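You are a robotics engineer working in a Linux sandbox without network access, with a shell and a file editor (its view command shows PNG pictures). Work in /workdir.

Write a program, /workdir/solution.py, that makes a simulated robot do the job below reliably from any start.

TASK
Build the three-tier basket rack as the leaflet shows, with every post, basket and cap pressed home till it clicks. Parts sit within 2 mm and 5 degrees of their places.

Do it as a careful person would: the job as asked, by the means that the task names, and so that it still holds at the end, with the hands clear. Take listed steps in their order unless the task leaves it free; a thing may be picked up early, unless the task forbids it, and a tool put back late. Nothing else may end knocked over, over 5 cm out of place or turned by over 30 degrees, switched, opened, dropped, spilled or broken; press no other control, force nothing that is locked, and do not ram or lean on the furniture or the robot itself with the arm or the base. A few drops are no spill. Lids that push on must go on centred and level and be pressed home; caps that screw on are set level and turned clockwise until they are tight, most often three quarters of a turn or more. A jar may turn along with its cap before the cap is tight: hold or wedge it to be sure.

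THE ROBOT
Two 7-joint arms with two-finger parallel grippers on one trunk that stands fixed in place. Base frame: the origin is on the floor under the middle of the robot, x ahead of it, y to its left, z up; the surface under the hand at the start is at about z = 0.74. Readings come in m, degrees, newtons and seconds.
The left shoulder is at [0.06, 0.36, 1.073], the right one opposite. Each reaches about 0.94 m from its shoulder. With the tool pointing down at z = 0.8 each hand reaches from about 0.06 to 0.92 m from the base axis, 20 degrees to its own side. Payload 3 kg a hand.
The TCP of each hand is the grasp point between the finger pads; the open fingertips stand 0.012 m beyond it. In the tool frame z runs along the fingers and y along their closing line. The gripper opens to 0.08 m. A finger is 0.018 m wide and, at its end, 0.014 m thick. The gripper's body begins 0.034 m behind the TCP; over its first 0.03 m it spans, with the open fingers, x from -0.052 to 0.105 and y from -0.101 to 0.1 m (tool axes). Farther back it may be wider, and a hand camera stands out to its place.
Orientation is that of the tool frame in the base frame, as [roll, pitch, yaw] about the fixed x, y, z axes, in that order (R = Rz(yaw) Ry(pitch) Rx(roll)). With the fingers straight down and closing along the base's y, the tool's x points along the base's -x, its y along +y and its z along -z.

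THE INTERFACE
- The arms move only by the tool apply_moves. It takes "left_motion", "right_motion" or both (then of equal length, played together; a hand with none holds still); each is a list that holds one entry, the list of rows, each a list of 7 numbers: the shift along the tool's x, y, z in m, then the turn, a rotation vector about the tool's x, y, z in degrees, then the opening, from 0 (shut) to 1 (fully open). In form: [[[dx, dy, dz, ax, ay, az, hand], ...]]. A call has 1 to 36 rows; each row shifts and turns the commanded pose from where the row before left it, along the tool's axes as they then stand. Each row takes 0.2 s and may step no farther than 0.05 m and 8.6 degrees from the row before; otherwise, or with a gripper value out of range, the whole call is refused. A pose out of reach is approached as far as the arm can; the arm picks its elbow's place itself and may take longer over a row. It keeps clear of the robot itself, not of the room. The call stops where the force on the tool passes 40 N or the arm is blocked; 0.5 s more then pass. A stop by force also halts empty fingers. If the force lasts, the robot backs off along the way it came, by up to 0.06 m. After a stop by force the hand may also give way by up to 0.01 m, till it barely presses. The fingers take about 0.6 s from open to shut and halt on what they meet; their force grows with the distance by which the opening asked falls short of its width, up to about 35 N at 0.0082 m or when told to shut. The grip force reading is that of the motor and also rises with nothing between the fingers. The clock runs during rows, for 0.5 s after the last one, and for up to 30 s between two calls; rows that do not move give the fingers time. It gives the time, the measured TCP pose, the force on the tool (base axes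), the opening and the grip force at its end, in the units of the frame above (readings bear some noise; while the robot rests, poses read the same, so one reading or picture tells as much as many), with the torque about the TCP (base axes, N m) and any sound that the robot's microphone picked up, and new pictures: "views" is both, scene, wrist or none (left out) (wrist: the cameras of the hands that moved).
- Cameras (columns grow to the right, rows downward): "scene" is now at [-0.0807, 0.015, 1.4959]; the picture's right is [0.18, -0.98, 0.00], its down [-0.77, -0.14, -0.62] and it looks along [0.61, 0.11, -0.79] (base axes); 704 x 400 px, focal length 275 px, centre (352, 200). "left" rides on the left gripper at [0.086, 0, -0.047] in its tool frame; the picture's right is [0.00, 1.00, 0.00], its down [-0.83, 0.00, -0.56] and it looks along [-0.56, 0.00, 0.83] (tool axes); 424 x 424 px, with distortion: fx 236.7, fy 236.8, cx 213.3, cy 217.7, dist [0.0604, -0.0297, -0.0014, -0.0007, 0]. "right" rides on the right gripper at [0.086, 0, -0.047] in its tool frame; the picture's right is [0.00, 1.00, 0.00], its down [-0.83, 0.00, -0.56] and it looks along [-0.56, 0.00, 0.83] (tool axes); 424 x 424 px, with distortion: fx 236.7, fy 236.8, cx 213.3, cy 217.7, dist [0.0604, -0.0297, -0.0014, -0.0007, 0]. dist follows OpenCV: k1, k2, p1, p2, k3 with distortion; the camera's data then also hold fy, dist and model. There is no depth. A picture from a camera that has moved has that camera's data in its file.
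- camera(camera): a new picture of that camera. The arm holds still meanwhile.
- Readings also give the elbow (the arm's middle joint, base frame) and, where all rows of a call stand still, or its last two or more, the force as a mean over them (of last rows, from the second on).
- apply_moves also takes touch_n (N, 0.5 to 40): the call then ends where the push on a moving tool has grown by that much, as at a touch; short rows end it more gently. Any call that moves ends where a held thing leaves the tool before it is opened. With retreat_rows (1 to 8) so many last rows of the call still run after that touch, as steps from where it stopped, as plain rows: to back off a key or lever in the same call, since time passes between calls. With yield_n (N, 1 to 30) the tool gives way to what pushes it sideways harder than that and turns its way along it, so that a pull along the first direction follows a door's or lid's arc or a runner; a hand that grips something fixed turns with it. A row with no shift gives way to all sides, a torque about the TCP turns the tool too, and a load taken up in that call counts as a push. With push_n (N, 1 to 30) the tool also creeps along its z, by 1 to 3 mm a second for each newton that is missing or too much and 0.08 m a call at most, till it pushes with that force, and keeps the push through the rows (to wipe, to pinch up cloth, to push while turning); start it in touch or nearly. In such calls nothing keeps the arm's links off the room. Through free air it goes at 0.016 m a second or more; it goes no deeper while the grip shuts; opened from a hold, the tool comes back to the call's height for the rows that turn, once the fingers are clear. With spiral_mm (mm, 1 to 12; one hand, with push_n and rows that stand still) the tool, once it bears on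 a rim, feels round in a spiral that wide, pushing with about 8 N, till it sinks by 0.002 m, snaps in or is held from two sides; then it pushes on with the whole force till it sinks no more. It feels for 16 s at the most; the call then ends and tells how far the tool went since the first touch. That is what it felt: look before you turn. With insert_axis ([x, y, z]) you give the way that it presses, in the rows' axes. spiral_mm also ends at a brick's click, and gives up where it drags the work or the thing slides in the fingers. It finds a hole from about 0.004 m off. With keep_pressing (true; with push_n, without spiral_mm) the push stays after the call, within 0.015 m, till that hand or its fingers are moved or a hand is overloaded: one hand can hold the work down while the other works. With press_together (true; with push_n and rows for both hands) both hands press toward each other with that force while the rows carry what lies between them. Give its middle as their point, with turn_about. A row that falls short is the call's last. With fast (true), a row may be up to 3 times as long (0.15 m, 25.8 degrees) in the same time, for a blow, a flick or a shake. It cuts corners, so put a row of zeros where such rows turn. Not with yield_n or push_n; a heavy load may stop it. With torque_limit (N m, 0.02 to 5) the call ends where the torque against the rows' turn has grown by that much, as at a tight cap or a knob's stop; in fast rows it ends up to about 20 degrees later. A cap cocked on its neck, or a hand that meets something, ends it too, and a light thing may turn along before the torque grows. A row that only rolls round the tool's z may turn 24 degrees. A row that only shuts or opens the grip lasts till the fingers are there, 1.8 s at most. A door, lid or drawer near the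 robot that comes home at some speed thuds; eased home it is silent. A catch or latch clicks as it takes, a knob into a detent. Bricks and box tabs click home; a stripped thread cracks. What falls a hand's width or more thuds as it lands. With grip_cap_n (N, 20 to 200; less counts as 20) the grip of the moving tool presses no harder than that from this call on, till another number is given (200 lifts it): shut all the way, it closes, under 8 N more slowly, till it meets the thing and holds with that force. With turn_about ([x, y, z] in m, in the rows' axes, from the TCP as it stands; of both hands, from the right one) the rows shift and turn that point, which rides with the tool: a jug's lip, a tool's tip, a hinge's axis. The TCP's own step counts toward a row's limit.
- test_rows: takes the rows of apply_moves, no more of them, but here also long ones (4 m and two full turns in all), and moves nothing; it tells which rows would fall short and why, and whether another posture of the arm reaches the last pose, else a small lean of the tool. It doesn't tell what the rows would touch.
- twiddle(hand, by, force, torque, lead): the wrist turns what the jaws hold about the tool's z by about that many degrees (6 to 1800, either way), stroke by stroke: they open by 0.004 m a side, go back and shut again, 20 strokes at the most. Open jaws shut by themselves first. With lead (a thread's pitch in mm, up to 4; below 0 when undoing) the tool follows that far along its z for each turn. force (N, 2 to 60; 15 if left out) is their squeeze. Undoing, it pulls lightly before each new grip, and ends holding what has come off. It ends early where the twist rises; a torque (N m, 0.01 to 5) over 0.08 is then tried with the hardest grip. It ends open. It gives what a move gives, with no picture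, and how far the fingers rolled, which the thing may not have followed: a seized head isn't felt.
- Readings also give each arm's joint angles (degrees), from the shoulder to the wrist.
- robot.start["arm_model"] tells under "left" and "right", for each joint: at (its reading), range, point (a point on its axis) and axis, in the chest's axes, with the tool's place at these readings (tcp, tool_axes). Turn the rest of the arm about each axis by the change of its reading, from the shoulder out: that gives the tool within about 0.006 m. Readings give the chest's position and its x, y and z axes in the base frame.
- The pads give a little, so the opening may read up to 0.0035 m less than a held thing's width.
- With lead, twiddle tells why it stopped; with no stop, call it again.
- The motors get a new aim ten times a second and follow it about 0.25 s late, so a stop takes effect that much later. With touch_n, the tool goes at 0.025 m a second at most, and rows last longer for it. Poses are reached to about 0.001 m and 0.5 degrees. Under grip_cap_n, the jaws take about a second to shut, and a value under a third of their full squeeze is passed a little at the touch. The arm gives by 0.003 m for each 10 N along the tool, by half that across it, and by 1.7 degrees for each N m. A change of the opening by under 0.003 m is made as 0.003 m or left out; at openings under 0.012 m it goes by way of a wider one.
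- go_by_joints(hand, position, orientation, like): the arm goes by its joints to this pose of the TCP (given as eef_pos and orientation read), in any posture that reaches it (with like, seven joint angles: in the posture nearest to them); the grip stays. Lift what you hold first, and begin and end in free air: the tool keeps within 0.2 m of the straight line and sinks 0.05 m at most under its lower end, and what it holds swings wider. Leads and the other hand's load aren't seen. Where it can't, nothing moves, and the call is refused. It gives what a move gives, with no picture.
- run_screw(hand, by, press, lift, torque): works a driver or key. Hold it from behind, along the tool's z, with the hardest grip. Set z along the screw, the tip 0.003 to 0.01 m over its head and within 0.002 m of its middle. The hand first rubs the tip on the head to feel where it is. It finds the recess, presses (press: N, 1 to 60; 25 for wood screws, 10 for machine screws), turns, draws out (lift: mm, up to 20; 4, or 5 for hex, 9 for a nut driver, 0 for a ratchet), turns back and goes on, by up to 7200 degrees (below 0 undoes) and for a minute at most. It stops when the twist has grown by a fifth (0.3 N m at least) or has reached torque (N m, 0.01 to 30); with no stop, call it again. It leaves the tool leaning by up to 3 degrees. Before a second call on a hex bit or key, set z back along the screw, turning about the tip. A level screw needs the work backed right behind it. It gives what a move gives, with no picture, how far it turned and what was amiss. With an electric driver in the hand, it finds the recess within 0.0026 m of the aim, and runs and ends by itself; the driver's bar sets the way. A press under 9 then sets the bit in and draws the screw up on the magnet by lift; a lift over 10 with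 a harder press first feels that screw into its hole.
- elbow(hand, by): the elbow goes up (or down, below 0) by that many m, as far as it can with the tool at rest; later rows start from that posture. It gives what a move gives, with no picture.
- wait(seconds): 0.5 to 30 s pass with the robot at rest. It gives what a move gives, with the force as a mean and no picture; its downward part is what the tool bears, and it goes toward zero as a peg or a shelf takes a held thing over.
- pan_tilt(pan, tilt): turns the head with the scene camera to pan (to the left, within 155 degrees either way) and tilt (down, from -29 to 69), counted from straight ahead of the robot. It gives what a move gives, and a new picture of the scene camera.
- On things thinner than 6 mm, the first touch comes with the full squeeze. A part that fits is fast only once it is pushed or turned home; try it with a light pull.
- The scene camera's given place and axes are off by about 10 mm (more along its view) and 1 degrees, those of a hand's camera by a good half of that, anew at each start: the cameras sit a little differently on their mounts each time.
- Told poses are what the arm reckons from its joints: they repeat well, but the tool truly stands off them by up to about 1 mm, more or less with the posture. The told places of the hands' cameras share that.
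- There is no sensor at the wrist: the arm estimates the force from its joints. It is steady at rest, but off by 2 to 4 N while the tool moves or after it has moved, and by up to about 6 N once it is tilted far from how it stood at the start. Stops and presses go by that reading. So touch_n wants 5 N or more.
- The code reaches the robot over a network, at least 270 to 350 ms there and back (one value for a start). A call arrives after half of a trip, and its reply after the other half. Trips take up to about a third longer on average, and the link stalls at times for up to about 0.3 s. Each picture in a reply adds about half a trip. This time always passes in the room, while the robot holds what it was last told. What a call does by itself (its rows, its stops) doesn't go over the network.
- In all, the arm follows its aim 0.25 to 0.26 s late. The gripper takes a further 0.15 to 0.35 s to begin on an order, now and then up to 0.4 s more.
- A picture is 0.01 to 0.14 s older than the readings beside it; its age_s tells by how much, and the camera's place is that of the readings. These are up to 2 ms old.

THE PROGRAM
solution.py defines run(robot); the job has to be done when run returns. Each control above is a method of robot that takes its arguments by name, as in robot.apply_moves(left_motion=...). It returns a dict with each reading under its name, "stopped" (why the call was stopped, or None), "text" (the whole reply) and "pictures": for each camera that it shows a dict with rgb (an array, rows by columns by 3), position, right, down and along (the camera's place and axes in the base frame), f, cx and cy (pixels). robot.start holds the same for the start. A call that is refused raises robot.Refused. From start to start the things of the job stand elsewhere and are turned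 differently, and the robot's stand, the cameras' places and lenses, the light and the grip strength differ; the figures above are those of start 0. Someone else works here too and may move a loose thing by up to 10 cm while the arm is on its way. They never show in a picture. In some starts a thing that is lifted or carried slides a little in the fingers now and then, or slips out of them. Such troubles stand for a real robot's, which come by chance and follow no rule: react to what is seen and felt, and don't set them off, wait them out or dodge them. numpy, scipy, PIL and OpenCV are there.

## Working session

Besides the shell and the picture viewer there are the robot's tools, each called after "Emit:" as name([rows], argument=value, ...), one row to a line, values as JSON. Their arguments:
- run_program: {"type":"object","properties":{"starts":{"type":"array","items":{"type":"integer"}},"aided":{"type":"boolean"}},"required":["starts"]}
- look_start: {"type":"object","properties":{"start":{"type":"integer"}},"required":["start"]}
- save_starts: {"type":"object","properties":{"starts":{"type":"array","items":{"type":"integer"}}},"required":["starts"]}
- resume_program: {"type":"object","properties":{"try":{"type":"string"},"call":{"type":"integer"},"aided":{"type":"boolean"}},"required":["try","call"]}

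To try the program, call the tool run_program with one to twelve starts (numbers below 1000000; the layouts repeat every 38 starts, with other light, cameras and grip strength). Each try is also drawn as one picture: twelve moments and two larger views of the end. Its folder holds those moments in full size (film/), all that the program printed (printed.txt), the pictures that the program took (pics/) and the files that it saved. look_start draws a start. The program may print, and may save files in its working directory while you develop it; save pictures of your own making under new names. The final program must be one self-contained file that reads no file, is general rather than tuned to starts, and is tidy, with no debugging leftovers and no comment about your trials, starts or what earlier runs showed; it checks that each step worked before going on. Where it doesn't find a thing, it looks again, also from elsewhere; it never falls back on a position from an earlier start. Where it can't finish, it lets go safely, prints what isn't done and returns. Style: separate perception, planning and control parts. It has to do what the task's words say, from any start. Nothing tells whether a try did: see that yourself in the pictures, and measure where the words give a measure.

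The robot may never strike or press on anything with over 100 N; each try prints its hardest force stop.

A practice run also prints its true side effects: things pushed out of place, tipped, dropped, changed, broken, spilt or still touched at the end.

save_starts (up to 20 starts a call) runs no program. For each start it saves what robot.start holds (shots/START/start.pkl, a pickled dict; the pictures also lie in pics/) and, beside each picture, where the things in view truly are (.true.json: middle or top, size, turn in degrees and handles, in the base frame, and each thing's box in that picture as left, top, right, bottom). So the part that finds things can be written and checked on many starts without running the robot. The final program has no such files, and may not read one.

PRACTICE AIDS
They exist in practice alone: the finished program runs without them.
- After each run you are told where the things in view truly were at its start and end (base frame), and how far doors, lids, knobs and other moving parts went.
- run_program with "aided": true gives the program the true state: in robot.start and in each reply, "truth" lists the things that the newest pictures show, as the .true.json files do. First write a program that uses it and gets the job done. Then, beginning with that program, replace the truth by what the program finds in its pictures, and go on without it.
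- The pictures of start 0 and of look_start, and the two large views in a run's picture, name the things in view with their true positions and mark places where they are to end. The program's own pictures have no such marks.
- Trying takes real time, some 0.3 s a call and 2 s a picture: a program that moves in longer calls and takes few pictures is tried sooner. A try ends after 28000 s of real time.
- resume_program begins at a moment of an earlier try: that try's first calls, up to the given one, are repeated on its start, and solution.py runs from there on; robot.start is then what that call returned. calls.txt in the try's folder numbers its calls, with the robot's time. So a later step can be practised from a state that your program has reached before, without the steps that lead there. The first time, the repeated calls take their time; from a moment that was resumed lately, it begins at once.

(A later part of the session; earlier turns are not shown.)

Emit:
run_program(starts=[342,344,346,347,349,351,353,356,358,365,372,375])

```text
start 342: the program ran to its end; ended at 1263 s after 783 calls; force stops 0; side effects: none; picture: runs/048_start342/film.png
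truly, at the start (base frame, m): footed blue basket middle [0.523, 0.118, 0.767], turned 6.0 degrees; white basket divider middle [0.436, 0.405, 0.774], turned -90.0 degrees; white basket divider middle [0.447, -0.202, 0.774], turned -91.0 degrees; pink basket middle [0.614, 0.348, 0.772], turned 96.0 degrees; yellow basket middle [0.666, -0.257, 0.772], turned 142.0 degrees; grey post middle [0.494, 0.495, 0.793], turned 90.0 degrees; grey post middle [0.494, 0.435, 0.793], turned 90.0 degrees; grey post middle [0.494, 0.375, 0.793], turned 90.0 degrees; grey post middle [0.494, 0.315, 0.793], turned 90.0 degrees; grey post middle [0.507, -0.114, 0.793], turned 89.0 degrees; grey post middle [0.505, -0.174, 0.793], turned 89.0 degrees; grey post middle [0.504, -0.234, 0.793], turned 89.0 degrees; grey post middle [0.503, -0.294, 0.793], turned 89.0 degrees; grey dome cap middle [0.465, 0.575, 0.752], turned -82.0 degrees; grey dome cap middle [0.385, 0.494, 0.752], turned -176.0 degrees; grey dome cap middle [0.389, -0.022, 0.752], turned -16.0 degrees
truly, at the end (base frame, m): footed blue basket middle [0.649, 0.066, 0.767], turned -91.0 degrees; white basket divider middle [0.651, 0.1, 0.952], turned -1.0 degrees; white basket divider middle [0.649, 0.032, 0.952], turned 179.0 degrees; pink basket middle [0.649, 0.066, 0.859], turned 89.0 degrees; yellow basket middle [0.649, 0.066, 0.947], turned 89.0 degrees; grey post middle [0.589, 0.171, 0.914], turned 69.0 degrees; grey post middle [0.713, 0.169, 0.914], turned 114.0 degrees; grey post middle [0.589, 0.171, 0.826], turned 114.0 degrees; grey post middle [0.71, -0.039, 0.826], turned 152.0 degrees; grey post middle [0.586, -0.037, 0.826], turned 153.0 degrees; grey post middle [0.586, -0.037, 0.914],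 turned 108.0 degrees; grey post middle [0.71, -0.039, 0.914], turned 152.0 degrees; grey dome cap middle [0.589, 0.171, 0.972], turned 36.0 degrees; grey dome cap middle [0.713, 0.169, 0.972], turned 165.0 degrees; grey dome cap middle [0.71, -0.039, 0.972], turned 4.0 degrees; grey dome cap middle [0.586, -0.037, 0.972], turned -75.0 degrees
Trying again: the fingers missed the cap.
Trying again: the cap slipped out of the fingers.
Trying again: the cap slipped out of the fingers.
The rack is built.

start 344: the program ran to its end; ended at 944 s after 568 calls; force stops 0; side effects: none; picture: runs/048_start344/film.png
truly, at the start (base frame, m): footed blue basket middle [0.631, 0.067, 0.767], turned 98.0 degrees; white basket divider middle [0.417, 0.363, 0.774], turned -89.0 degrees; white basket divider middle [0.444, -0.239, 0.774], turned -95.0 degrees; pink basket middle [0.631, 0.358, 0.772], turned 8.0 degrees; yellow basket middle [0.641, -0.249, 0.772], turned -106.0 degrees; grey post middle [0.474, 0.455, 0.793], turned 91.0 degrees; grey post middle [0.475, 0.395, 0.793], turned 91.0 degrees; grey post middle [0.476, 0.335, 0.793], turned 91.0 degrees; grey post middle [0.477, 0.275, 0.793], turned 91.0 degrees; grey post middle [0.509, -0.154, 0.793], turned 85.0 degrees; grey post middle [0.504, -0.214, 0.793], turned 85.0 degrees; grey post middle [0.499, -0.274, 0.793], turned 85.0 degrees; grey post middle [0.494, -0.334, 0.793], turned 85.0 degrees; grey dome cap middle [0.563, 0.488, 0.761], turned -100.0 degrees; grey dome cap middle [0.436, 0.275, 0.761], turned 38.0 degrees; grey dome cap middle [0.412, 0.01, 0.752], turned 20.0 degrees
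truly, at the end (base frame, m): footed blue basket middle [0.585, 0.054, 0.767], turned 88.0 degrees; white basket divider middle [0.587, 0.088, 0.952], turned -2.0 degrees; white basket divider middle [0.584, 0.02, 0.952], turned 178.0 degrees; pink basket middle [0.585, 0.054, 0.859], turned 88.0 degrees; yellow basket middle [0.585, 0.054, 0.947], turned -92.0 degrees; grey post middle [0.527, 0.16, 0.826], turned 114.0 degrees; grey post middle [0.527, 0.16, 0.914], turned 69.0 degrees; grey post middle [0.651, 0.155, 0.914], turned 114.0 degrees; grey post middle [0.643, -0.053, 0.826], turned 72.0 degrees; grey post middle [0.519, -0.048, 0.914], turned 103.0 degrees; grey post middle [0.643, -0.053, 0.914], turned 72.0 degrees; grey post middle [0.519, -0.048, 0.826], turned 74.0 degrees; grey dome cap middle [0.651, 0.155, 0.972], turned -122.0 degrees; grey dome cap middle [0.527, 0.16, 0.972], turned 31.0 degrees; grey dome cap middle [0.643, -0.053, 0.972], turned 38.0 degrees; grey dome cap middle [0.519, -0.048, 0.972], turned 53.0 degrees
The rack is built.

start 346: the program ran to its end; ended at 1426 s after 972 calls; force stops 0; side effects: none; picture: runs/048_start346/film.png
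truly, at the start (base frame, m): footed blue basket middle [0.459, -0.003, 0.767], turned -1.0 degrees; white basket divider middle [0.332, 0.255, 0.774], turned -90.0 degrees; white basket divider middle [0.332, -0.355, 0.774], turned -90.0 degrees; pink basket middle [0.529, 0.289, 0.772], turned 94.0 degrees; yellow basket middle [0.561, -0.229, 0.772], turned -79.0 degrees; grey post middle [0.39, 0.345, 0.793], turned 90.0 degrees; grey post middle [0.39, 0.285, 0.793], turned 90.0 degrees; grey post middle [0.39, 0.225, 0.793], turned 90.0 degrees; grey post middle [0.39, 0.165, 0.793], turned 90.0 degrees; grey post middle [0.39, -0.265, 0.793], turned 90.0 degrees; grey post middle [0.39, -0.325, 0.793], turned 90.0 degrees; grey post middle [0.39, -0.385, 0.793], turned 90.0 degrees; grey post middle [0.39, -0.445, 0.793], turned 90.0 degrees; grey dome cap middle [0.347, 0.405, 0.752], turned 3.0 degrees; grey dome cap middle [0.298, 0.108, 0.752], turned 28.0 degrees; grey dome cap middle [0.309, -0.132, 0.752], turned -67.0 degrees
truly, at the end (base frame, m): footed blue basket middle [0.368, -0.05, 0.767], turned -91.0 degrees; white basket divider middle [0.368, -0.016, 0.952], turned -1.0 degrees; white basket divider middle [0.368, -0.084, 0.952], turned 179.0 degrees; pink basket middle [0.368, -0.05, 0.859], turned -91.0 degrees; yellow basket middle [0.368, -0.05, 0.947], turned -91.0 degrees; grey post middle [0.308, 0.055, 0.914], turned 69.0 degrees; grey post middle [0.308, 0.055, 0.826], turned 114.0 degrees; grey post middle [0.432, 0.053, 0.914], turned 70.0 degrees; grey post middle [0.428, -0.155, 0.826], turned 154.0 degrees; grey post middle [0.304, -0.153, 0.914], turned 110.0 degrees; grey post middle [0.304, -0.153, 0.826], turned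 154.0 degrees; grey dome cap middle [0.308, 0.055, 0.972], turned -122.0 degrees; grey dome cap middle [0.432, 0.053, 0.972], turned -139.0 degrees; grey dome cap middle [0.428, -0.155, 0.972], turned -49.0 degrees; grey dome cap middle [0.304, -0.153, 0.972], turned -48.0 degrees; yellow basket board middle [0.447, -0.355, 0.751], turned -90.0 degrees
Trying again: the fingers missed the cap.
Trying again: the left arm fell short of its goal.
Trying again: the left arm fell short of its goal.
Trying again: the left arm fell short of its goal.
Trying again: the left arm fell short of its goal.
Trying again: the left arm fell short of its goal.
The rack is built.

start 347: the program ran to its end; ended at 1137 s after 758 calls; force stops 0; side effects: none; picture: runs/048_start347/film.png
truly, at the start (base frame, m): footed blue basket middle [0.736, 0.105, 0.767], turned 4.0 degrees; white basket divider middle [0.521, 0.358, 0.774], turned -85.0 degrees; white basket divider middle [0.534, -0.26, 0.774], turned -90.0 degrees; pink basket middle [0.766, 0.369, 0.772], turned -160.0 degrees; yellow basket middle [0.755, -0.245, 0.772], turned -38.0 degrees; grey post middle [0.571, 0.452, 0.793], turned 95.0 degrees; grey post middle [0.576, 0.393, 0.793], turned 95.0 degrees; grey post middle [0.581, 0.333, 0.793], turned 95.0 degrees; grey post middle [0.586, 0.273, 0.793], turned 95.0 degrees; grey post middle [0.593, -0.17, 0.793], turned 90.0 degrees; grey post middle [0.592, -0.23, 0.793], turned 90.0 degrees; grey post middle [0.592, -0.29, 0.793], turned 90.0 degrees; grey post middle [0.592, -0.35, 0.793], turned 90.0 degrees; grey dome cap middle [0.49, 0.394, 0.761], turned 81.0 degrees; grey dome cap middle [0.576, 0.493, 0.761], turned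 -144.0 degrees; grey dome cap middle [0.511, -0.109, 0.752], turned -71.0 degrees
truly, at the end (base frame, m): footed blue basket middle [0.67, 0.039, 0.767], turned -90.0 degrees; white basket divider middle [0.67, 0.073, 0.952], turned 0.0 degrees; pink basket middle [0.67, 0.039, 0.859], turned -90.0 degrees; yellow basket middle [0.67, 0.039, 0.947], turned -90.0 degrees; grey post middle [0.608, 0.143, 0.914], turned 74.0 degrees; grey post middle [0.732, 0.143, 0.914], turned 105.0 degrees; grey post middle [0.608, 0.143, 0.826], turned 104.0 degrees; grey post middle [0.731, -0.065, 0.826], turned 155.0 degrees; grey post middle [0.607, -0.065, 0.914], turned 109.0 degrees; grey post middle [0.731, -0.065, 0.914], turned 154.0 degrees; grey post middle [0.607, -0.065, 0.826], turned 155.0 degrees; grey dome cap middle [0.608, 0.143, 0.972], turned 60.0 degrees; grey dome cap middle [0.732, 0.143, 0.972], turned -90.0 degrees; grey dome cap middle [0.731, -0.065, 0.972], turned -6.0 degrees; grey dome cap middle [0.607, -0.065, 0.972], turned -155.0 degrees
Trying again: the blue basket slipped out of the fingers.
Trying again: the pink basket slipped out of the fingers.
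The rack is built.

start 349: the program ran to its end; ended at 1106 s after 667 calls; force stops 0; side effects: none; picture: runs/048_start349/film.png
truly, at the start (base frame, m): footed blue basket middle [0.651, 0.057, 0.767], turned -136.0 degrees; white basket divider middle [0.59, 0.364, 0.774], turned -93.0 degrees; white basket divider middle [0.603, -0.267, 0.774], turned -94.0 degrees; pink basket middle [0.833, 0.317, 0.772], turned -164.0 degrees; yellow basket middle [0.825, -0.313, 0.772], turned 78.0 degrees; grey post middle [0.653, 0.45, 0.793], turned 87.0 degrees; grey post middle [0.65, 0.39, 0.793], turned 87.0 degrees; grey post middle [0.646, 0.331, 0.793], turned 87.0 degrees; grey post middle [0.643, 0.271, 0.793], turned 87.0 degrees; grey post middle [0.666, -0.181, 0.793], turned 86.0 degrees; grey post middle [0.663, -0.241, 0.793], turned 86.0 degrees; grey post middle [0.659, -0.301, 0.793], turned 86.0 degrees; grey post middle [0.655, -0.361, 0.793], turned 86.0 degrees; grey dome cap middle [0.537, 0.495, 0.752], turned 167.0 degrees; grey dome cap middle [0.677, 0.507, 0.751], turned -1.0 degrees; grey dome cap middle [0.672, -0.103, 0.752], turned -4.0 degrees
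truly, at the end (base frame, m): footed blue basket middle [0.677, 0.025, 0.767], turned -91.0 degrees; white basket divider middle [0.678, 0.059, 0.952], turned -1.0 degrees; white basket divider middle [0.677, -0.009, 0.952], turned 179.0 degrees; pink basket middle [0.677, 0.025, 0.859], turned -91.0 degrees; yellow basket middle [0.677, 0.025, 0.947], turned 89.0 degrees; grey post middle [0.617, 0.13, 0.914], turned 65.0 degrees; grey post middle [0.617, 0.13, 0.826], turned 36.0 degrees; grey post middle [0.741, 0.128, 0.914], turned 58.0 degrees; grey post middle [0.737, -0.08, 0.826], turned 75.0 degrees; grey post middle [0.613, -0.078, 0.826], turned 76.0 degrees; grey post middle [0.613, -0.078, 0.914], turned 105.0 degrees; grey post middle [0.737, -0.08, 0.914], turned 75.0 degrees; grey dome cap middle [0.741, 0.128, 0.972], turned 147.0 degrees; grey dome cap middle [0.617, 0.13, 0.972], turned 131.0 degrees; grey dome cap middle [0.737, -0.08, 0.972], turned 45.0 degrees; grey dome cap middle [0.613, -0.078, 0.972], turned 139.0 degrees
The rack is built.

start 351: the program ran to its end; ended at 889 s after 568 calls; force stops 0; side effects: none; picture: runs/048_start351/film.png
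truly, at the start (base frame, m): footed blue basket middle [0.693, -0.01, 0.767], turned -86.0 degrees; white basket divider middle [0.527, 0.309, 0.774], turned -99.0 degrees; white basket divider middle [0.532, -0.305, 0.774], turned -90.0 degrees; pink basket middle [0.748, 0.302, 0.772], turned -74.0 degrees; yellow basket middle [0.789, -0.312, 0.772], turned -167.0 degrees; grey post middle [0.598, 0.389, 0.793], turned 81.0 degrees; grey post middle [0.589, 0.329, 0.793], turned 81.0 degrees; grey post middle [0.58, 0.27, 0.793], turned 81.0 degrees; grey post middle [0.571, 0.211, 0.793], turned 81.0 degrees; grey post middle [0.59, -0.215, 0.793], turned 90.0 degrees; grey post middle [0.59, -0.275, 0.793], turned 90.0 degrees; grey post middle [0.59, -0.335, 0.793], turned 90.0 degrees; grey post middle [0.59, -0.395, 0.793], turned 90.0 degrees; grey dome cap middle [0.597, 0.422, 0.761], turned 77.0 degrees; grey dome cap middle [0.496, 0.178, 0.761], turned 66.0 degrees; grey dome cap middle [0.513, -0.04, 0.752], turned -41.0 degrees
truly, at the end (base frame, m): footed blue basket middle [0.682, 0.016, 0.767], turned -90.0 degrees; white basket divider middle [0.68, 0.05, 0.952], turned 0.0 degrees; white basket divider middle [0.683, -0.018, 0.952], turned -180.0 degrees; pink basket middle [0.682, 0.016, 0.859], turned -90.0 degrees; yellow basket middle [0.682, 0.016, 0.947], turned -90.0 degrees; grey post middle [0.62, 0.12, 0.826], turned 35.0 degrees; grey post middle [0.62, 0.12, 0.914], turned 61.0 degrees; grey post middle [0.744, 0.12, 0.914], turned 32.0 degrees; grey post middle [0.743, -0.088, 0.826], turned 166.0 degrees; grey post middle [0.619, -0.088, 0.914], turned 109.0 degrees; grey post middle [0.743, -0.088, 0.914], turned 154.0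 degrees; grey post middle [0.619, -0.088, 0.826], turned 154.0 degrees; grey dome cap middle [0.62, 0.12, 0.972], turned 146.0 degrees; grey dome cap middle [0.744, 0.12, 0.972], turned -13.0 degrees; grey dome cap middle [0.743, -0.088, 0.972], turned 73.0 degrees; grey dome cap middle [0.619, -0.088, 0.972], turned -22.0 degrees
The rack is built.

start 353: the program ran to its end; ended at 1136 s after 677 calls; force stops 0; side effects: none; picture: runs/048_start353/film.png
truly, at the start (base frame, m): footed blue basket middle [0.473, -0.006, 0.767], turned -170.0 degrees; white basket divider middle [0.4, 0.289, 0.774], turned -92.0 degrees; white basket divider middle [0.382, -0.305, 0.774], turned -90.0 degrees; pink basket middle [0.616, 0.302, 0.772], turned 140.0 degrees; yellow basket middle [0.635, -0.345, 0.772], turned 130.0 degrees; grey post middle [0.461, 0.377, 0.793], turned 88.0 degrees; grey post middle [0.459, 0.317, 0.793], turned 88.0 degrees; grey post middle [0.457, 0.257, 0.793], turned 88.0 degrees; grey post middle [0.455, 0.197, 0.793], turned 88.0 degrees; grey post middle [0.44, -0.215, 0.793], turned 90.0 degrees; grey post middle [0.44, -0.275, 0.793], turned 90.0 degrees; grey post middle [0.44, -0.335, 0.793], turned 90.0 degrees; grey post middle [0.44, -0.395, 0.793], turned 90.0 degrees; grey dome cap middle [0.404, 0.394, 0.761], turned 88.0 degrees; grey dome cap middle [0.306, 0.252, 0.751], turned -76.0 degrees; grey dome cap middle [0.433, -0.116, 0.751], turned -146.0 degrees
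truly, at the end (base frame, m): footed blue basket middle [0.615, -0.03, 0.767], turned 88.0 degrees; white basket divider middle [0.615, 0.004, 0.952], turned -2.0 degrees; white basket divider middle [0.615, -0.064, 0.952], turned 178.0 degrees; pink basket middle [0.615, -0.03, 0.859], turned 88.0 degrees; yellow basket middle [0.615, -0.03, 0.947], turned -92.0 degrees; grey post middle [0.557, 0.076, 0.826], turned 21.0 degrees; grey post middle [0.557, 0.076, 0.914], turned 66.0 degrees; grey post middle [0.681, 0.072, 0.914], turned 111.0 degrees; grey post middle [0.673, -0.136, 0.826], turned 153.0 degrees; grey post middle [0.549, -0.131, 0.914], turned 109.0 degrees; grey post middle [0.673, -0.136, 0.914], turned 153.0 degrees; grey post middle [0.549, -0.131, 0.826], turned 153.0 degrees; grey dome cap middle [0.681, 0.072, 0.972], turned 36.0 degrees; grey dome cap middle [0.557, 0.076, 0.972], turned -118.0 degrees; grey dome cap middle [0.549, -0.131, 0.972], turned 172.0 degrees; grey dome cap middle [0.673, -0.136, 0.972], turned -82.0 degrees
The rack is built.

start 356: the program ran to its end; ended at 1073 s after 632 calls; force stops 0; side effects: none; picture: runs/048_start356/film.png
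truly, at the start (base frame, m): footed blue basket middle [0.606, 0.027, 0.767], turned 175.0 degrees; white basket divider middle [0.491, 0.372, 0.774], turned -92.0 degrees; white basket divider middle [0.482, -0.255, 0.774], turned -90.0 degrees; pink basket middle [0.73, 0.3, 0.772], turned -45.0 degrees; yellow basket middle [0.739, -0.269, 0.772], turned 129.0 degrees; grey post middle [0.552, 0.46, 0.793], turned 88.0 degrees; grey post middle [0.55, 0.4, 0.793], turned 88.0 degrees; grey post middle [0.547, 0.34, 0.793], turned 88.0 degrees; grey post middle [0.545, 0.28, 0.793], turned 88.0 degrees; grey post middle [0.54, -0.165, 0.793], turned 90.0 degrees; grey post middle [0.54, -0.225, 0.793], turned 90.0 degrees; grey post middle [0.54, -0.285, 0.793], turned 90.0 degrees; grey post middle [0.54, -0.345, 0.793], turned 90.0 degrees; grey dome cap middle [0.441, 0.41, 0.752], turned 67.0 degrees; grey dome cap middle [0.538, 0.238, 0.761], turned -6.0 degrees; grey dome cap middle [0.436, -0.135, 0.752], turned 22.0 degrees
truly, at the end (base frame, m): footed blue basket middle [0.651, 0.032, 0.767], turned -90.0 degrees; white basket divider middle [0.652, 0.066, 0.952], turned 0.0 degrees; white basket divider middle [0.652, -0.002, 0.952], turned -180.0 degrees; pink basket middle [0.651, 0.032, 0.859], turned -90.0 degrees; yellow basket middle [0.651, 0.032, 0.947], turned -90.0 degrees; grey post middle [0.589, 0.136, 0.914], turned 67.0 degrees; grey post middle [0.713, 0.136, 0.914], turned 112.0 degrees; grey post middle [0.589, 0.136, 0.826], turned 37.0 degrees; grey post middle [0.713, -0.072, 0.826], turned 155.0 degrees; grey post middle [0.589, -0.072, 0.826], turned 155.0 degrees; grey post middle [0.589, -0.072, 0.914], turned 110.0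 degrees; grey post middle [0.713, -0.072, 0.914], turned 155.0 degrees; grey dome cap middle [0.589, 0.136, 0.972], turned -13.0 degrees; grey dome cap middle [0.713, 0.136, 0.972], turned -100.0 degrees; grey dome cap middle [0.589, -0.072, 0.972], turned 73.0 degrees; grey dome cap middle [0.713, -0.072, 0.972], turned -73.0 degrees
The rack is built.

start 358: the program ran to its end; ended at 1030 s after 666 calls; force stops 0; side effects: none; picture: runs/048_start358/film.png
truly, at the start (base frame, m): footed blue basket middle [0.567, 0.096, 0.767], turned 44.0 degrees; white basket divider middle [0.389, 0.422, 0.774], turned -92.0 degrees; white basket divider middle [0.382, -0.205, 0.774], turned -90.0 degrees; pink basket middle [0.636, 0.38, 0.772], turned -171.0 degrees; yellow basket middle [0.616, -0.193, 0.772], turned -86.0 degrees; grey post middle [0.45, 0.51, 0.793], turned 88.0 degrees; grey post middle [0.448, 0.45, 0.793], turned 88.0 degrees; grey post middle [0.446, 0.39, 0.793], turned 88.0 degrees; grey post middle [0.444, 0.33, 0.793], turned 88.0 degrees; grey post middle [0.44, -0.115, 0.793], turned 90.0 degrees; grey post middle [0.44, -0.175, 0.793], turned 90.0 degrees; grey post middle [0.44, -0.235, 0.793], turned 90.0 degrees; grey post middle [0.44, -0.295, 0.793], turned 90.0 degrees; grey dome cap middle [0.338, 0.361, 0.752], turned -160.0 degrees; grey dome cap middle [0.341, 0.491, 0.751], turned 154.0 degrees; grey dome cap middle [0.376, 0.105, 0.752], turned -5.0 degrees
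truly, at the end (base frame, m): footed blue basket middle [0.545, 0.109, 0.767], turned -91.0 degrees; white basket divider middle [0.547, 0.143, 0.952], turned -1.0 degrees; white basket divider middle [0.543, 0.075, 0.952], turned 179.0 degrees; pink basket middle [0.545, 0.109, 0.859], turned -91.0 degrees; yellow basket middle [0.545, 0.109, 0.947], turned -91.0 degrees; grey post middle [0.485, 0.214, 0.826], turned 36.0 degrees; grey post middle [0.485, 0.214, 0.914], turned 66.0 degrees; grey post middle [0.609, 0.212, 0.914], turned 112.0 degrees; grey post middle [0.605, 0.004, 0.826], turned 153.0 degrees; grey post middle [0.481, 0.006, 0.914], turned 109.0 degrees; grey post middle [0.605, 0.004, 0.914], turned 154.0 degrees; grey post middle [0.481, 0.006, 0.826], turned 154.0 degrees; grey dome cap middle [0.485, 0.214, 0.972], turned -122.0 degrees; grey dome cap middle [0.481, 0.006, 0.972], turned 157.0 degrees; grey dome cap middle [0.609, 0.212, 0.972], turned -27.0 degrees; grey dome cap middle [0.605, 0.004, 0.972], turned -54.0 degrees
Trying again: the fingers missed the cap.
The rack is built.

start 365: the program ran to its end; ended at 1122 s after 828 calls; force stops 0; side effects: none; picture: runs/048_start365/film.png
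truly, at the start (base frame, m): footed blue basket middle [0.705, 0.076, 0.767], turned -13.0 degrees; white basket divider middle [0.655, 0.347, 0.774], turned -87.0 degrees; white basket divider middle [0.63, -0.262, 0.774], turned -91.0 degrees; pink basket middle [0.855, 0.332, 0.772], turned 92.0 degrees; yellow basket middle [0.89, -0.23, 0.772], turned 2.0 degrees; grey post middle [0.708, 0.44, 0.793], turned 93.0 degrees; grey post middle [0.711, 0.38, 0.793], turned 93.0 degrees; grey post middle [0.714, 0.32, 0.793], turned 93.0 degrees; grey post middle [0.717, 0.26, 0.793], turned 93.0 degrees; grey post middle [0.689, -0.173, 0.793], turned 89.0 degrees; grey post middle [0.688, -0.233, 0.793], turned 89.0 degrees; grey post middle [0.687, -0.293, 0.793], turned 89.0 degrees; grey post middle [0.687, -0.353, 0.793], turned 89.0 degrees; grey dome cap middle [0.589, 0.478, 0.752], turned 130.0 degrees; grey dome cap middle [0.587, 0.364, 0.752], turned 161.0 degrees; grey dome cap middle [0.666, -0.059, 0.752], turned 41.0 degrees
truly, at the end (base frame, m): footed blue basket middle [0.669, 0.048, 0.767], turned -90.0 degrees; white basket divider middle [0.655, 0.347, 0.774], turned -87.0 degrees; white basket divider middle [0.63, -0.262, 0.774], turned -91.0 degrees; pink basket middle [0.808, 0.376, 0.772], turned 90.0 degrees; yellow basket middle [0.89, -0.23, 0.772], turned 2.0 degrees; grey post middle [0.708, 0.44, 0.793], turned 93.0 degrees; grey post middle [0.711, 0.38, 0.793], turned 93.0 degrees; grey post middle [0.608, 0.152, 0.826], turned 103.0 degrees; grey post middle [0.732, 0.152, 0.826], turned 102.0 degrees; grey post middle [0.731, -0.056, 0.826], turned 109.0 degrees; grey post middle [0.688, -0.233, 0.793], turned 89.0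 degrees; grey post middle [0.687, -0.293, 0.793], turned 89.0 degrees; grey post middle [0.607, -0.056, 0.826], turned 154.0 degrees; grey dome cap middle [0.589, 0.478, 0.752], turned 130.0 degrees; grey dome cap middle [0.587, 0.364, 0.752], turned 161.0 degrees; grey dome cap middle [0.663, -0.45, 0.752], turned 86.0 degrees
Trying again: the pink basket cannot be grasped.
Trying again: the pink basket cannot be grasped.
Trying again: the pink basket cannot be grasped.
Trying again: the pink basket cannot be grasped.
Trying again: the pink basket cannot be grasped.
Trying again: the pink basket cannot be grasped.
Trying again: the pink basket cannot be grasped.
Trying again: the pink basket cannot be grasped.
Not done: pink, post, post, post, post, yellow, cap, cap, cap, cap, divider, divider.

start 372: the program ran to its end; ended at 1036 s after 639 calls; force stops 0; side effects: none; picture: runs/048_start372/film.png
truly, at the start (base frame, m): footed blue basket middle [0.754, 0.008, 0.767], turned 78.0 degrees; white basket divider middle [0.632, 0.305, 0.774], turned -90.0 degrees; white basket divider middle [0.643, -0.301, 0.774], turned -94.0 degrees; pink basket middle [0.874, 0.275, 0.772], turned 13.0 degrees; yellow basket middle [0.851, -0.349, 0.772], turned -2.0 degrees; grey post middle [0.69, 0.395, 0.793], turned 90.0 degrees; grey post middle [0.69, 0.335, 0.793], turned 90.0 degrees; grey post middle [0.69, 0.275, 0.793], turned 90.0 degrees; grey post middle [0.69, 0.215, 0.793], turned 90.0 degrees; grey post middle [0.707, -0.215, 0.793], turned 86.0 degrees; grey post middle [0.703, -0.275, 0.793], turned 86.0 degrees; grey post middle [0.699, -0.335, 0.793], turned 86.0 degrees; grey post middle [0.695, -0.395, 0.793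], turned 86.0 degrees; grey dome cap middle [0.606, 0.484, 0.752], turned 35.0 degrees; grey dome cap middle [0.632, 0.2, 0.761], turned 90.0 degrees; grey dome cap middle [0.621, -0.038, 0.752], turned 43.0 degrees
truly, at the end (base frame, m): footed blue basket middle [0.68, -0.009, 0.767], turned 88.0 degrees; white basket divider middle [0.68, 0.025, 0.952], turned -1.0 degrees; pink basket middle [0.68, -0.009, 0.859], turned 88.0 degrees; yellow basket middle [0.68, -0.009, 0.947], turned -92.0 degrees; grey post middle [0.621, 0.097, 0.914], turned 68.0 degrees; grey post middle [0.621, 0.097, 0.826], turned 112.0 degrees; grey post middle [0.745, 0.093, 0.914], turned 68.0 degrees; grey post middle [0.739, -0.114, 0.826], turned 74.0 degrees; grey post middle [0.615, -0.111, 0.826], turned 74.0 degrees; grey post middle [0.615, -0.111, 0.914], turned 104.0 degrees; grey post middle [0.739, -0.114, 0.914], turned 74.0 degrees; grey dome cap middle [0.745, 0.093, 0.972], turned 13.0 degrees; grey dome cap middle [0.621, 0.097, 0.972], turned 113.0 degrees; grey dome cap middle [0.615, -0.111, 0.972], turned -41.0 degrees
The rack is built.

start 375: the program ran to its end; ended at 891 s after 552 calls; force stops 0; side effects: none; picture: runs/048_start375/film.png
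truly, at the start (base frame, m): footed blue basket middle [0.673, -0.017, 0.767], turned -5.0 degrees; white basket divider middle [0.473, 0.294, 0.774], turned -95.0 degrees; white basket divider middle [0.493, -0.323, 0.774], turned -86.0 degrees; pink basket middle [0.741, 0.225, 0.771], turned -6.0 degrees; yellow basket middle [0.707, -0.233, 0.772], turned 5.0 degrees; grey post middle [0.54, 0.379, 0.793], turned 85.0 degrees; grey post middle [0.534, 0.319, 0.793], turned 85.0 degrees; grey post middle [0.528, 0.259, 0.793], turned 85.0 degrees; grey post middle [0.523, 0.199, 0.793], turned 85.0 degrees; grey post middle [0.545, -0.229, 0.793], turned 94.0 degrees; grey post middle [0.549, -0.289, 0.793], turned 94.0 degrees; grey post middle [0.553, -0.349, 0.793], turned 94.0 degrees; grey post middle [0.556, -0.409, 0.793], turned 94.0 degrees; grey dome cap middle [0.497, 0.451, 0.752], turned -78.0 degrees; grey dome cap middle [0.445, 0.308, 0.761], turned 25.0 degrees; grey dome cap middle [0.448, -0.086, 0.752], turned 13.0 degrees
truly, at the end (base frame, m): footed blue basket middle [0.645, -0.018, 0.767], turned 90.0 degrees; white basket divider middle [0.646, 0.016, 0.952], turned 0.0 degrees; white basket divider middle [0.644, -0.052, 0.952], turned 180.0 degrees; pink basket middle [0.645, -0.018, 0.859], turned 90.0 degrees; yellow basket middle [0.645, -0.018, 0.947], turned -90.0 degrees; grey post middle [0.584, 0.087, 0.914], turned 64.0 degrees; grey post middle [0.584, 0.087, 0.826], turned 34.0 degrees; grey post middle [0.708, 0.086, 0.914], turned 65.0 degrees; grey post middle [0.706, -0.122, 0.826], turned 144.0 degrees; grey post middle [0.582, -0.121, 0.826], turned 143.0 degrees; grey post middle [0.582, -0.121, 0.914],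 turned 113.0 degrees; grey post middle [0.706, -0.122, 0.914], turned 143.0 degrees; grey dome cap middle [0.708, 0.086, 0.972], turned -128.0 degrees; grey dome cap middle [0.584, 0.087, 0.972], turned 5.0 degrees; grey dome cap middle [0.706, -0.122, 0.972], turned 33.0 degrees; grey dome cap middle [0.582, -0.121, 0.972], turned -38.0 degrees
The rack is built.
```

```bash
cd /workdir/dev; cat /tmp/dry.out | cut -c1-130 | grep -v "\[\]$" ; wc -l /tmp/dry.out; grep -v "   off\|rack (\|heard\|elbow\|slide\|held\|poke\|press\|cap fits\|follow" ../runs/048_start365/log.txt | cut -c1-150 | sed -n '1,200p' | awk '$1<620' | tail -48
```

```text
38 /tmp/dry.out
  203 fit blue right
  214    down at (-0.6 0.4 -0.3 | -0.1 0.1 0.4)
  219 pick post (718.6 262.2 749.0 | 0.0 0.0 0.0)
  219    grasp left fit 0.41 [-30.   0.   0.] 0.126
  234    locate post (718.6 262.2 749.0 | 0.0 0.0 0.0) -> (718.2 261.5 749.0 | 0.3 -0.4 -0.0)
  240    grip post 0.0162 [0.6, -0.2, -0.1]
  242 fit post left
  259 pick post (687.3 -169.5 749.0 | 0.0 0.0 0.0)
  259    grasp right fit 0.35 [0. 0. 0.] 0.136
  272    locate post (687.3 -169.5 749.0 | 0.0 0.0 0.0) -> (687.0 -171.8 749.0 | -0.1 -0.1 0.0)
  278    grip post 0.0164 [0.2, -1.1, 0.3]
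  280 fit post right
  297 pick post (715.5 322.1 749.0 | 0.0 0.0 0.0)
  297    grasp left fit 0.53 [-30.   0.   0.] 0.135
  309    locate post (715.5 322.1 749.0 | 0.0 0.0 0.0) -> (715.0 321.3 749.0 | 0.1 -0.3 -0.0)
  315    grip post 0.0162 [1.4, -0.1, 1.2]
  317 fit post left
  334 pick post (684.6 -351.5 749.0 | 0.0 0.0 0.0)
  334    grasp right fit 0.56 [-45.   0.   0.] 0.167
  346    locate post (684.6 -351.5 749.0 | 0.0 0.0 0.0) -> (685.5 -351.7 749.0 | -0.1 0.1 -0.0)
  352    grip post 0.0162 [0.4, -1.6, -0.3]
  354 fit post right
  373 pick pink (858.5 333.5 750.0 | 0.0 0.0 92.0)
  373    grasp left fit 1.08 [-88.   0. -12.] 0.093
  385    locate pink (858.5 333.5 750.0 | 0.0 0.0 92.0) -> (808.7 376.5 751.2 | -0.1 0.0 90.5)
  385 TROUBLE the pink basket cannot be grasped
  428    posts [0.05, 0.06, 0.73, 0.68, 0.17, 0.69, 0.62, 0.04, 0.37, 0.11, 0.13, 0.35]
  428    spots [0.99, 0.99, 0.99, 0.99, 0.46, 0.34, 0.34, 0.31, 0.31]
  428    spots []
  428 survey {'post': 4, 'cap': 0, 'divider': 2, 'blue': 0, 'pink': 1, 'yellow': 1} table 0.74 edge 0.552
  447    spot [0.588 0.369 0.74 ] ('cap', '(588.2 365.1 739.9 | 0.1 -0.4 -0.0)')
  460    spot [ 0.663 -0.45   0.74 ] ('cap', '(661.9 -448.0 740.5 | -0.5 -0.7 0.0)')
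  471    spot [ 0.741 -0.39   0.749] ('cap', '(738.0 -386.6 749.2 | -0.5 -0.4 0.0)')
  485    spot [0.591 0.483 0.74 ] ('cap', '(590.1 478.8 740.3 | -0.1 -0.6 0.0)')
  485 stock {'post': 4, 'cap': 4, 'divider': 2, 'blue': 0, 'pink': 1, 'yellow': 1}
  485 pick pink (810.9 377.6 750.0 | 0.0 0.0 90.5)
  485 TROUBLE the pink basket cannot be grasped
  528    posts [0.05, 0.06, 0.76, 0.71, 0.07, 0.66, 0.6, 0.13, 0.29, 0.25, 0.35, 0.42]
  528    spots [0.99, 0.99, 0.99, 0.98, 0.46, 0.42, 0.4, 0.38, 0.32]
  528    spots []
  528 survey {'post': 4, 'cap': 0, 'divider': 2, 'blue': 0, 'pink': 1, 'yellow': 1} table 0.74 edge 0.552
  546    spot [0.588 0.366 0.74 ] ('cap', '(587.7 365.4 740.3 | 0.1 -0.6 -0.0)')
  559    spot [0.591 0.483 0.74 ] ('cap', '(589.7 479.0 740.5 | -0.1 -0.6 0.0)')
  575    spot [ 0.741 -0.39   0.749] ('cap', '(738.3 -386.5 748.9 | -0.4 -0.6 0.0)')
  587    spot [ 0.663 -0.45   0.74 ] ('cap', '(661.7 -448.0 740.6 | -0.2 -0.3 0.0)')
  587 stock {'post': 4, 'cap': 4, 'divider': 2, 'blue': 0, 'pink': 1, 'yellow': 1}
  587 pick pink (808.8 379.1 750.0 | 0.0 0.0 90.4)
  587 TROUBLE the pink basket cannot be grasped
```

```bash
cd /workdir/dev; for s in 342 346 358; do echo == $s; grep -B7 "fingers missed" ../runs/048_start$s/log.txt | cut -c1-170; done; echo; grep -B6 "fell short" ../runs/048_start346/log.txt | cut -c1-200 | grep -v elbow | head -50
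```

```text
== 342
  651    press 20 (711.0 -33.9 984.5 | -179.8 -0.2 -160.6) 0.0203
  654 pick cap (385.8 495.9 740.6 | -0.1 -0.3 0.0)
  654    grasp left fit 0.71 [-30.   0.   0.] 0.099
  665    elbow left 0.06 -> 0.01 [-23. -26.  -4.]
  668    follow [(0.97, array([ 0.    ,  0.0001, -0.    ])), (0.55, array([-0.0003,  0.0001, -0.    ])), (0.92, array([ 0.0001,  0.0001, -0.    ]))]
  668    locate cap (385.8 495.9 740.6 | -0.1 -0.3 0.0) -> (385.8 496.0 740.6 | -0.1 -0.6 0.0)
  674    grip cap 0.0 [-0.7, 0.2, -0.3]
  676 TROUBLE the fingers missed the cap
== 346
  171 site cost 8.099652609097774
  171 site (372.0 -48.0 749.8 | 0.0 0.0 90.0)
  171 pick cap (298.0 108.6 740.9 | 0.3 -0.6 -0.0)
  171    grasp left fit 1.36 [15.  0.  0.] 0.092
  186    follow [(0.9, array([-0.0005, -0.0007, -0.0001])), (0.63, array([-0.0007, -0.0007,  0.    ])), (0.87, array([-0.0006, -0.0008, -0.0001]))]
  186    locate cap (298.0 108.6 740.9 | 0.3 -0.6 -0.0) -> (297.5 107.9 740.8 | 0.3 -0.8 -0.0)
  192    grip cap 0.0 [1.3, -0.7, 0.2]
  194 TROUBLE the fingers missed the cap
== 358
  571    heard snap
  571    press 24 (546.2 111.4 939.0 | -180.0 0.0 -179.6) 0.0
  572 pick cap (376.9 105.8 739.9 | 0.6 -0.7 -0.0)
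  572    grasp right fit -0.06 [0. 0. 0.] 0.146
  578    follow [(0.93, array([-0.0005,  0.0001, -0.0001])), (0.66, array([-0.0007, -0.0001,  0.    ])), (0.85, array([-0.0007, -0.0002, -0.0001]))]
  578    locate cap (376.9 105.8 739.9 | 0.6 -0.7 -0.0) -> (376.4 105.9 739.8 | 0.9 -1.0 -0.0)
  584    grip cap 0.0 [-0.5, 0.2, 0.2]
  586 TROUBLE the fingers missed the cap

 1103    locate divider (330.0 255.0 748.8 | 0.0 0.0 92.0) -> (331.0 255.1 748.9 | 0.4 0.1 90.4)
 1103    grasp left fit 16.58 [-90.   0.   0.] 0.032
 1110    follow 0.92 (330.7 255.1 748.9 | 0.4 0.1 90.1)
 1110    locate divider (331.0 255.1 748.9 | 0.4 0.1 90.4) -> (330.7 255.1 748.9 | 0.4 0.1 90.1)
 1114    touched at (-0.6 0.4 -19.6 | 0.0 0.2 -0.1)
 1115    off 0 50.0 0.2 (330.7 255.1 858.9 | -180.0 0.0 90.1) [107.9, -2.2, -93.1, 173.6, -20.8, 6.7, -54.3]
 1115 TROUBLE the left arm fell short of its goal
--
 1191 pick divider (330.7 255.1 748.9 | 0.4 0.1 90.1)
 1191    grasp left fit 24.58 [-90.   0.   0.] 0.032
 1202    follow 0.94 (330.6 255.1 748.9 | 0.4 0.1 90.1)
 1202    locate divider (330.7 255.1 748.9 | 0.4 0.1 90.1) -> (330.6 255.1 748.9 | 0.4 0.1 90.1)
 1206    touched at (0.1 -0.0 -19.8 | -0.1 -0.1 0.1)
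 1208    off 0 19.8 0.2 (330.6 255.1 858.9 | 180.0 0.0 90.1) [62.1, -29.8, -55.2, 172.9, -46.5, 34.4, -38.2]
 1208 TROUBLE the left arm fell short of its goal
 1212 pick divider (330.6 255.1 748.9 | 0.4 0.1 90.1)
 1212    grasp left fit 32.58 [-90.   0.   0.] 0.031
 1216    follow 0.94 (330.6 255.1 748.9 | 0.5 0.1 90.1)
 1216    locate divider (330.6 255.1 748.9 | 0.4 0.1 90.1) -> (330.6 255.1 748.9 | 0.5 0.1 90.1)
 1220    touched at (0.2 0.2 -19.5 | 0.2 -0.4 0.1)
 1221    off 0 48.3 0.4 (330.6 255.1 858.9 | 180.0 0.0 90.1) [100.1, -3.6, -87.3, 173.5, -25.7, 7.4, -51.8]
 1221 TROUBLE the left arm fell short of its goal
--
 1278    locate divider (330.0 255.0 748.8 | 0.0 0.0 92.0) -> (331.3 255.0 748.9 | 0.1 0.1 90.3)
 1278    grasp left fit 40.57 [-90.   0.   0.] 0.032
 1284    follow 0.93 (330.9 255.0 748.9 | 0.2 0.1 90.1)
 1284    locate divider (331.3 255.0 748.9 | 0.1 0.1 90.3) -> (330.9 255.0 748.9 | 0.2 0.1 90.1)
 1289    touched at (-0.3 -0.1 -19.5 | 0.1 0.2 -0.1)
 1290    off 0 48.3 0.2 (330.9 255.0 858.9 | 180.0 0.0 90.1) [101.0, -3.3, -88.0, 173.3, -26.7, 7.7, -50.4]
 1290 TROUBLE the left arm fell short of its goal
 1294 pick divider (330.9 255.0 748.9 | 0.2 0.1 90.1)
 1294    grasp left fit 48.58 [-90.   0.   0.] 0.032
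 1295    follow 0.93 (331.0 255.0 748.9 | 0.2 0.1 90.1)
 1295    locate divider (330.9 255.0 748.9 | 0.2 0.1 90.1) -> (331.0 255.0 748.9 | 0.2 0.1 90.1)
 1300    touched at (-1.2 0.6 -14.5 | 0.1 -0.3 0.0)
 1301    off 0 53.5 0.3 (331.0 255.0 858.9 | 180.0 0.0 90.1) [140.0, -2.0, -123.8, 173.7, -15.3, 5.4, -58.4]
 1301 TROUBLE the left arm fell short of its goal
```

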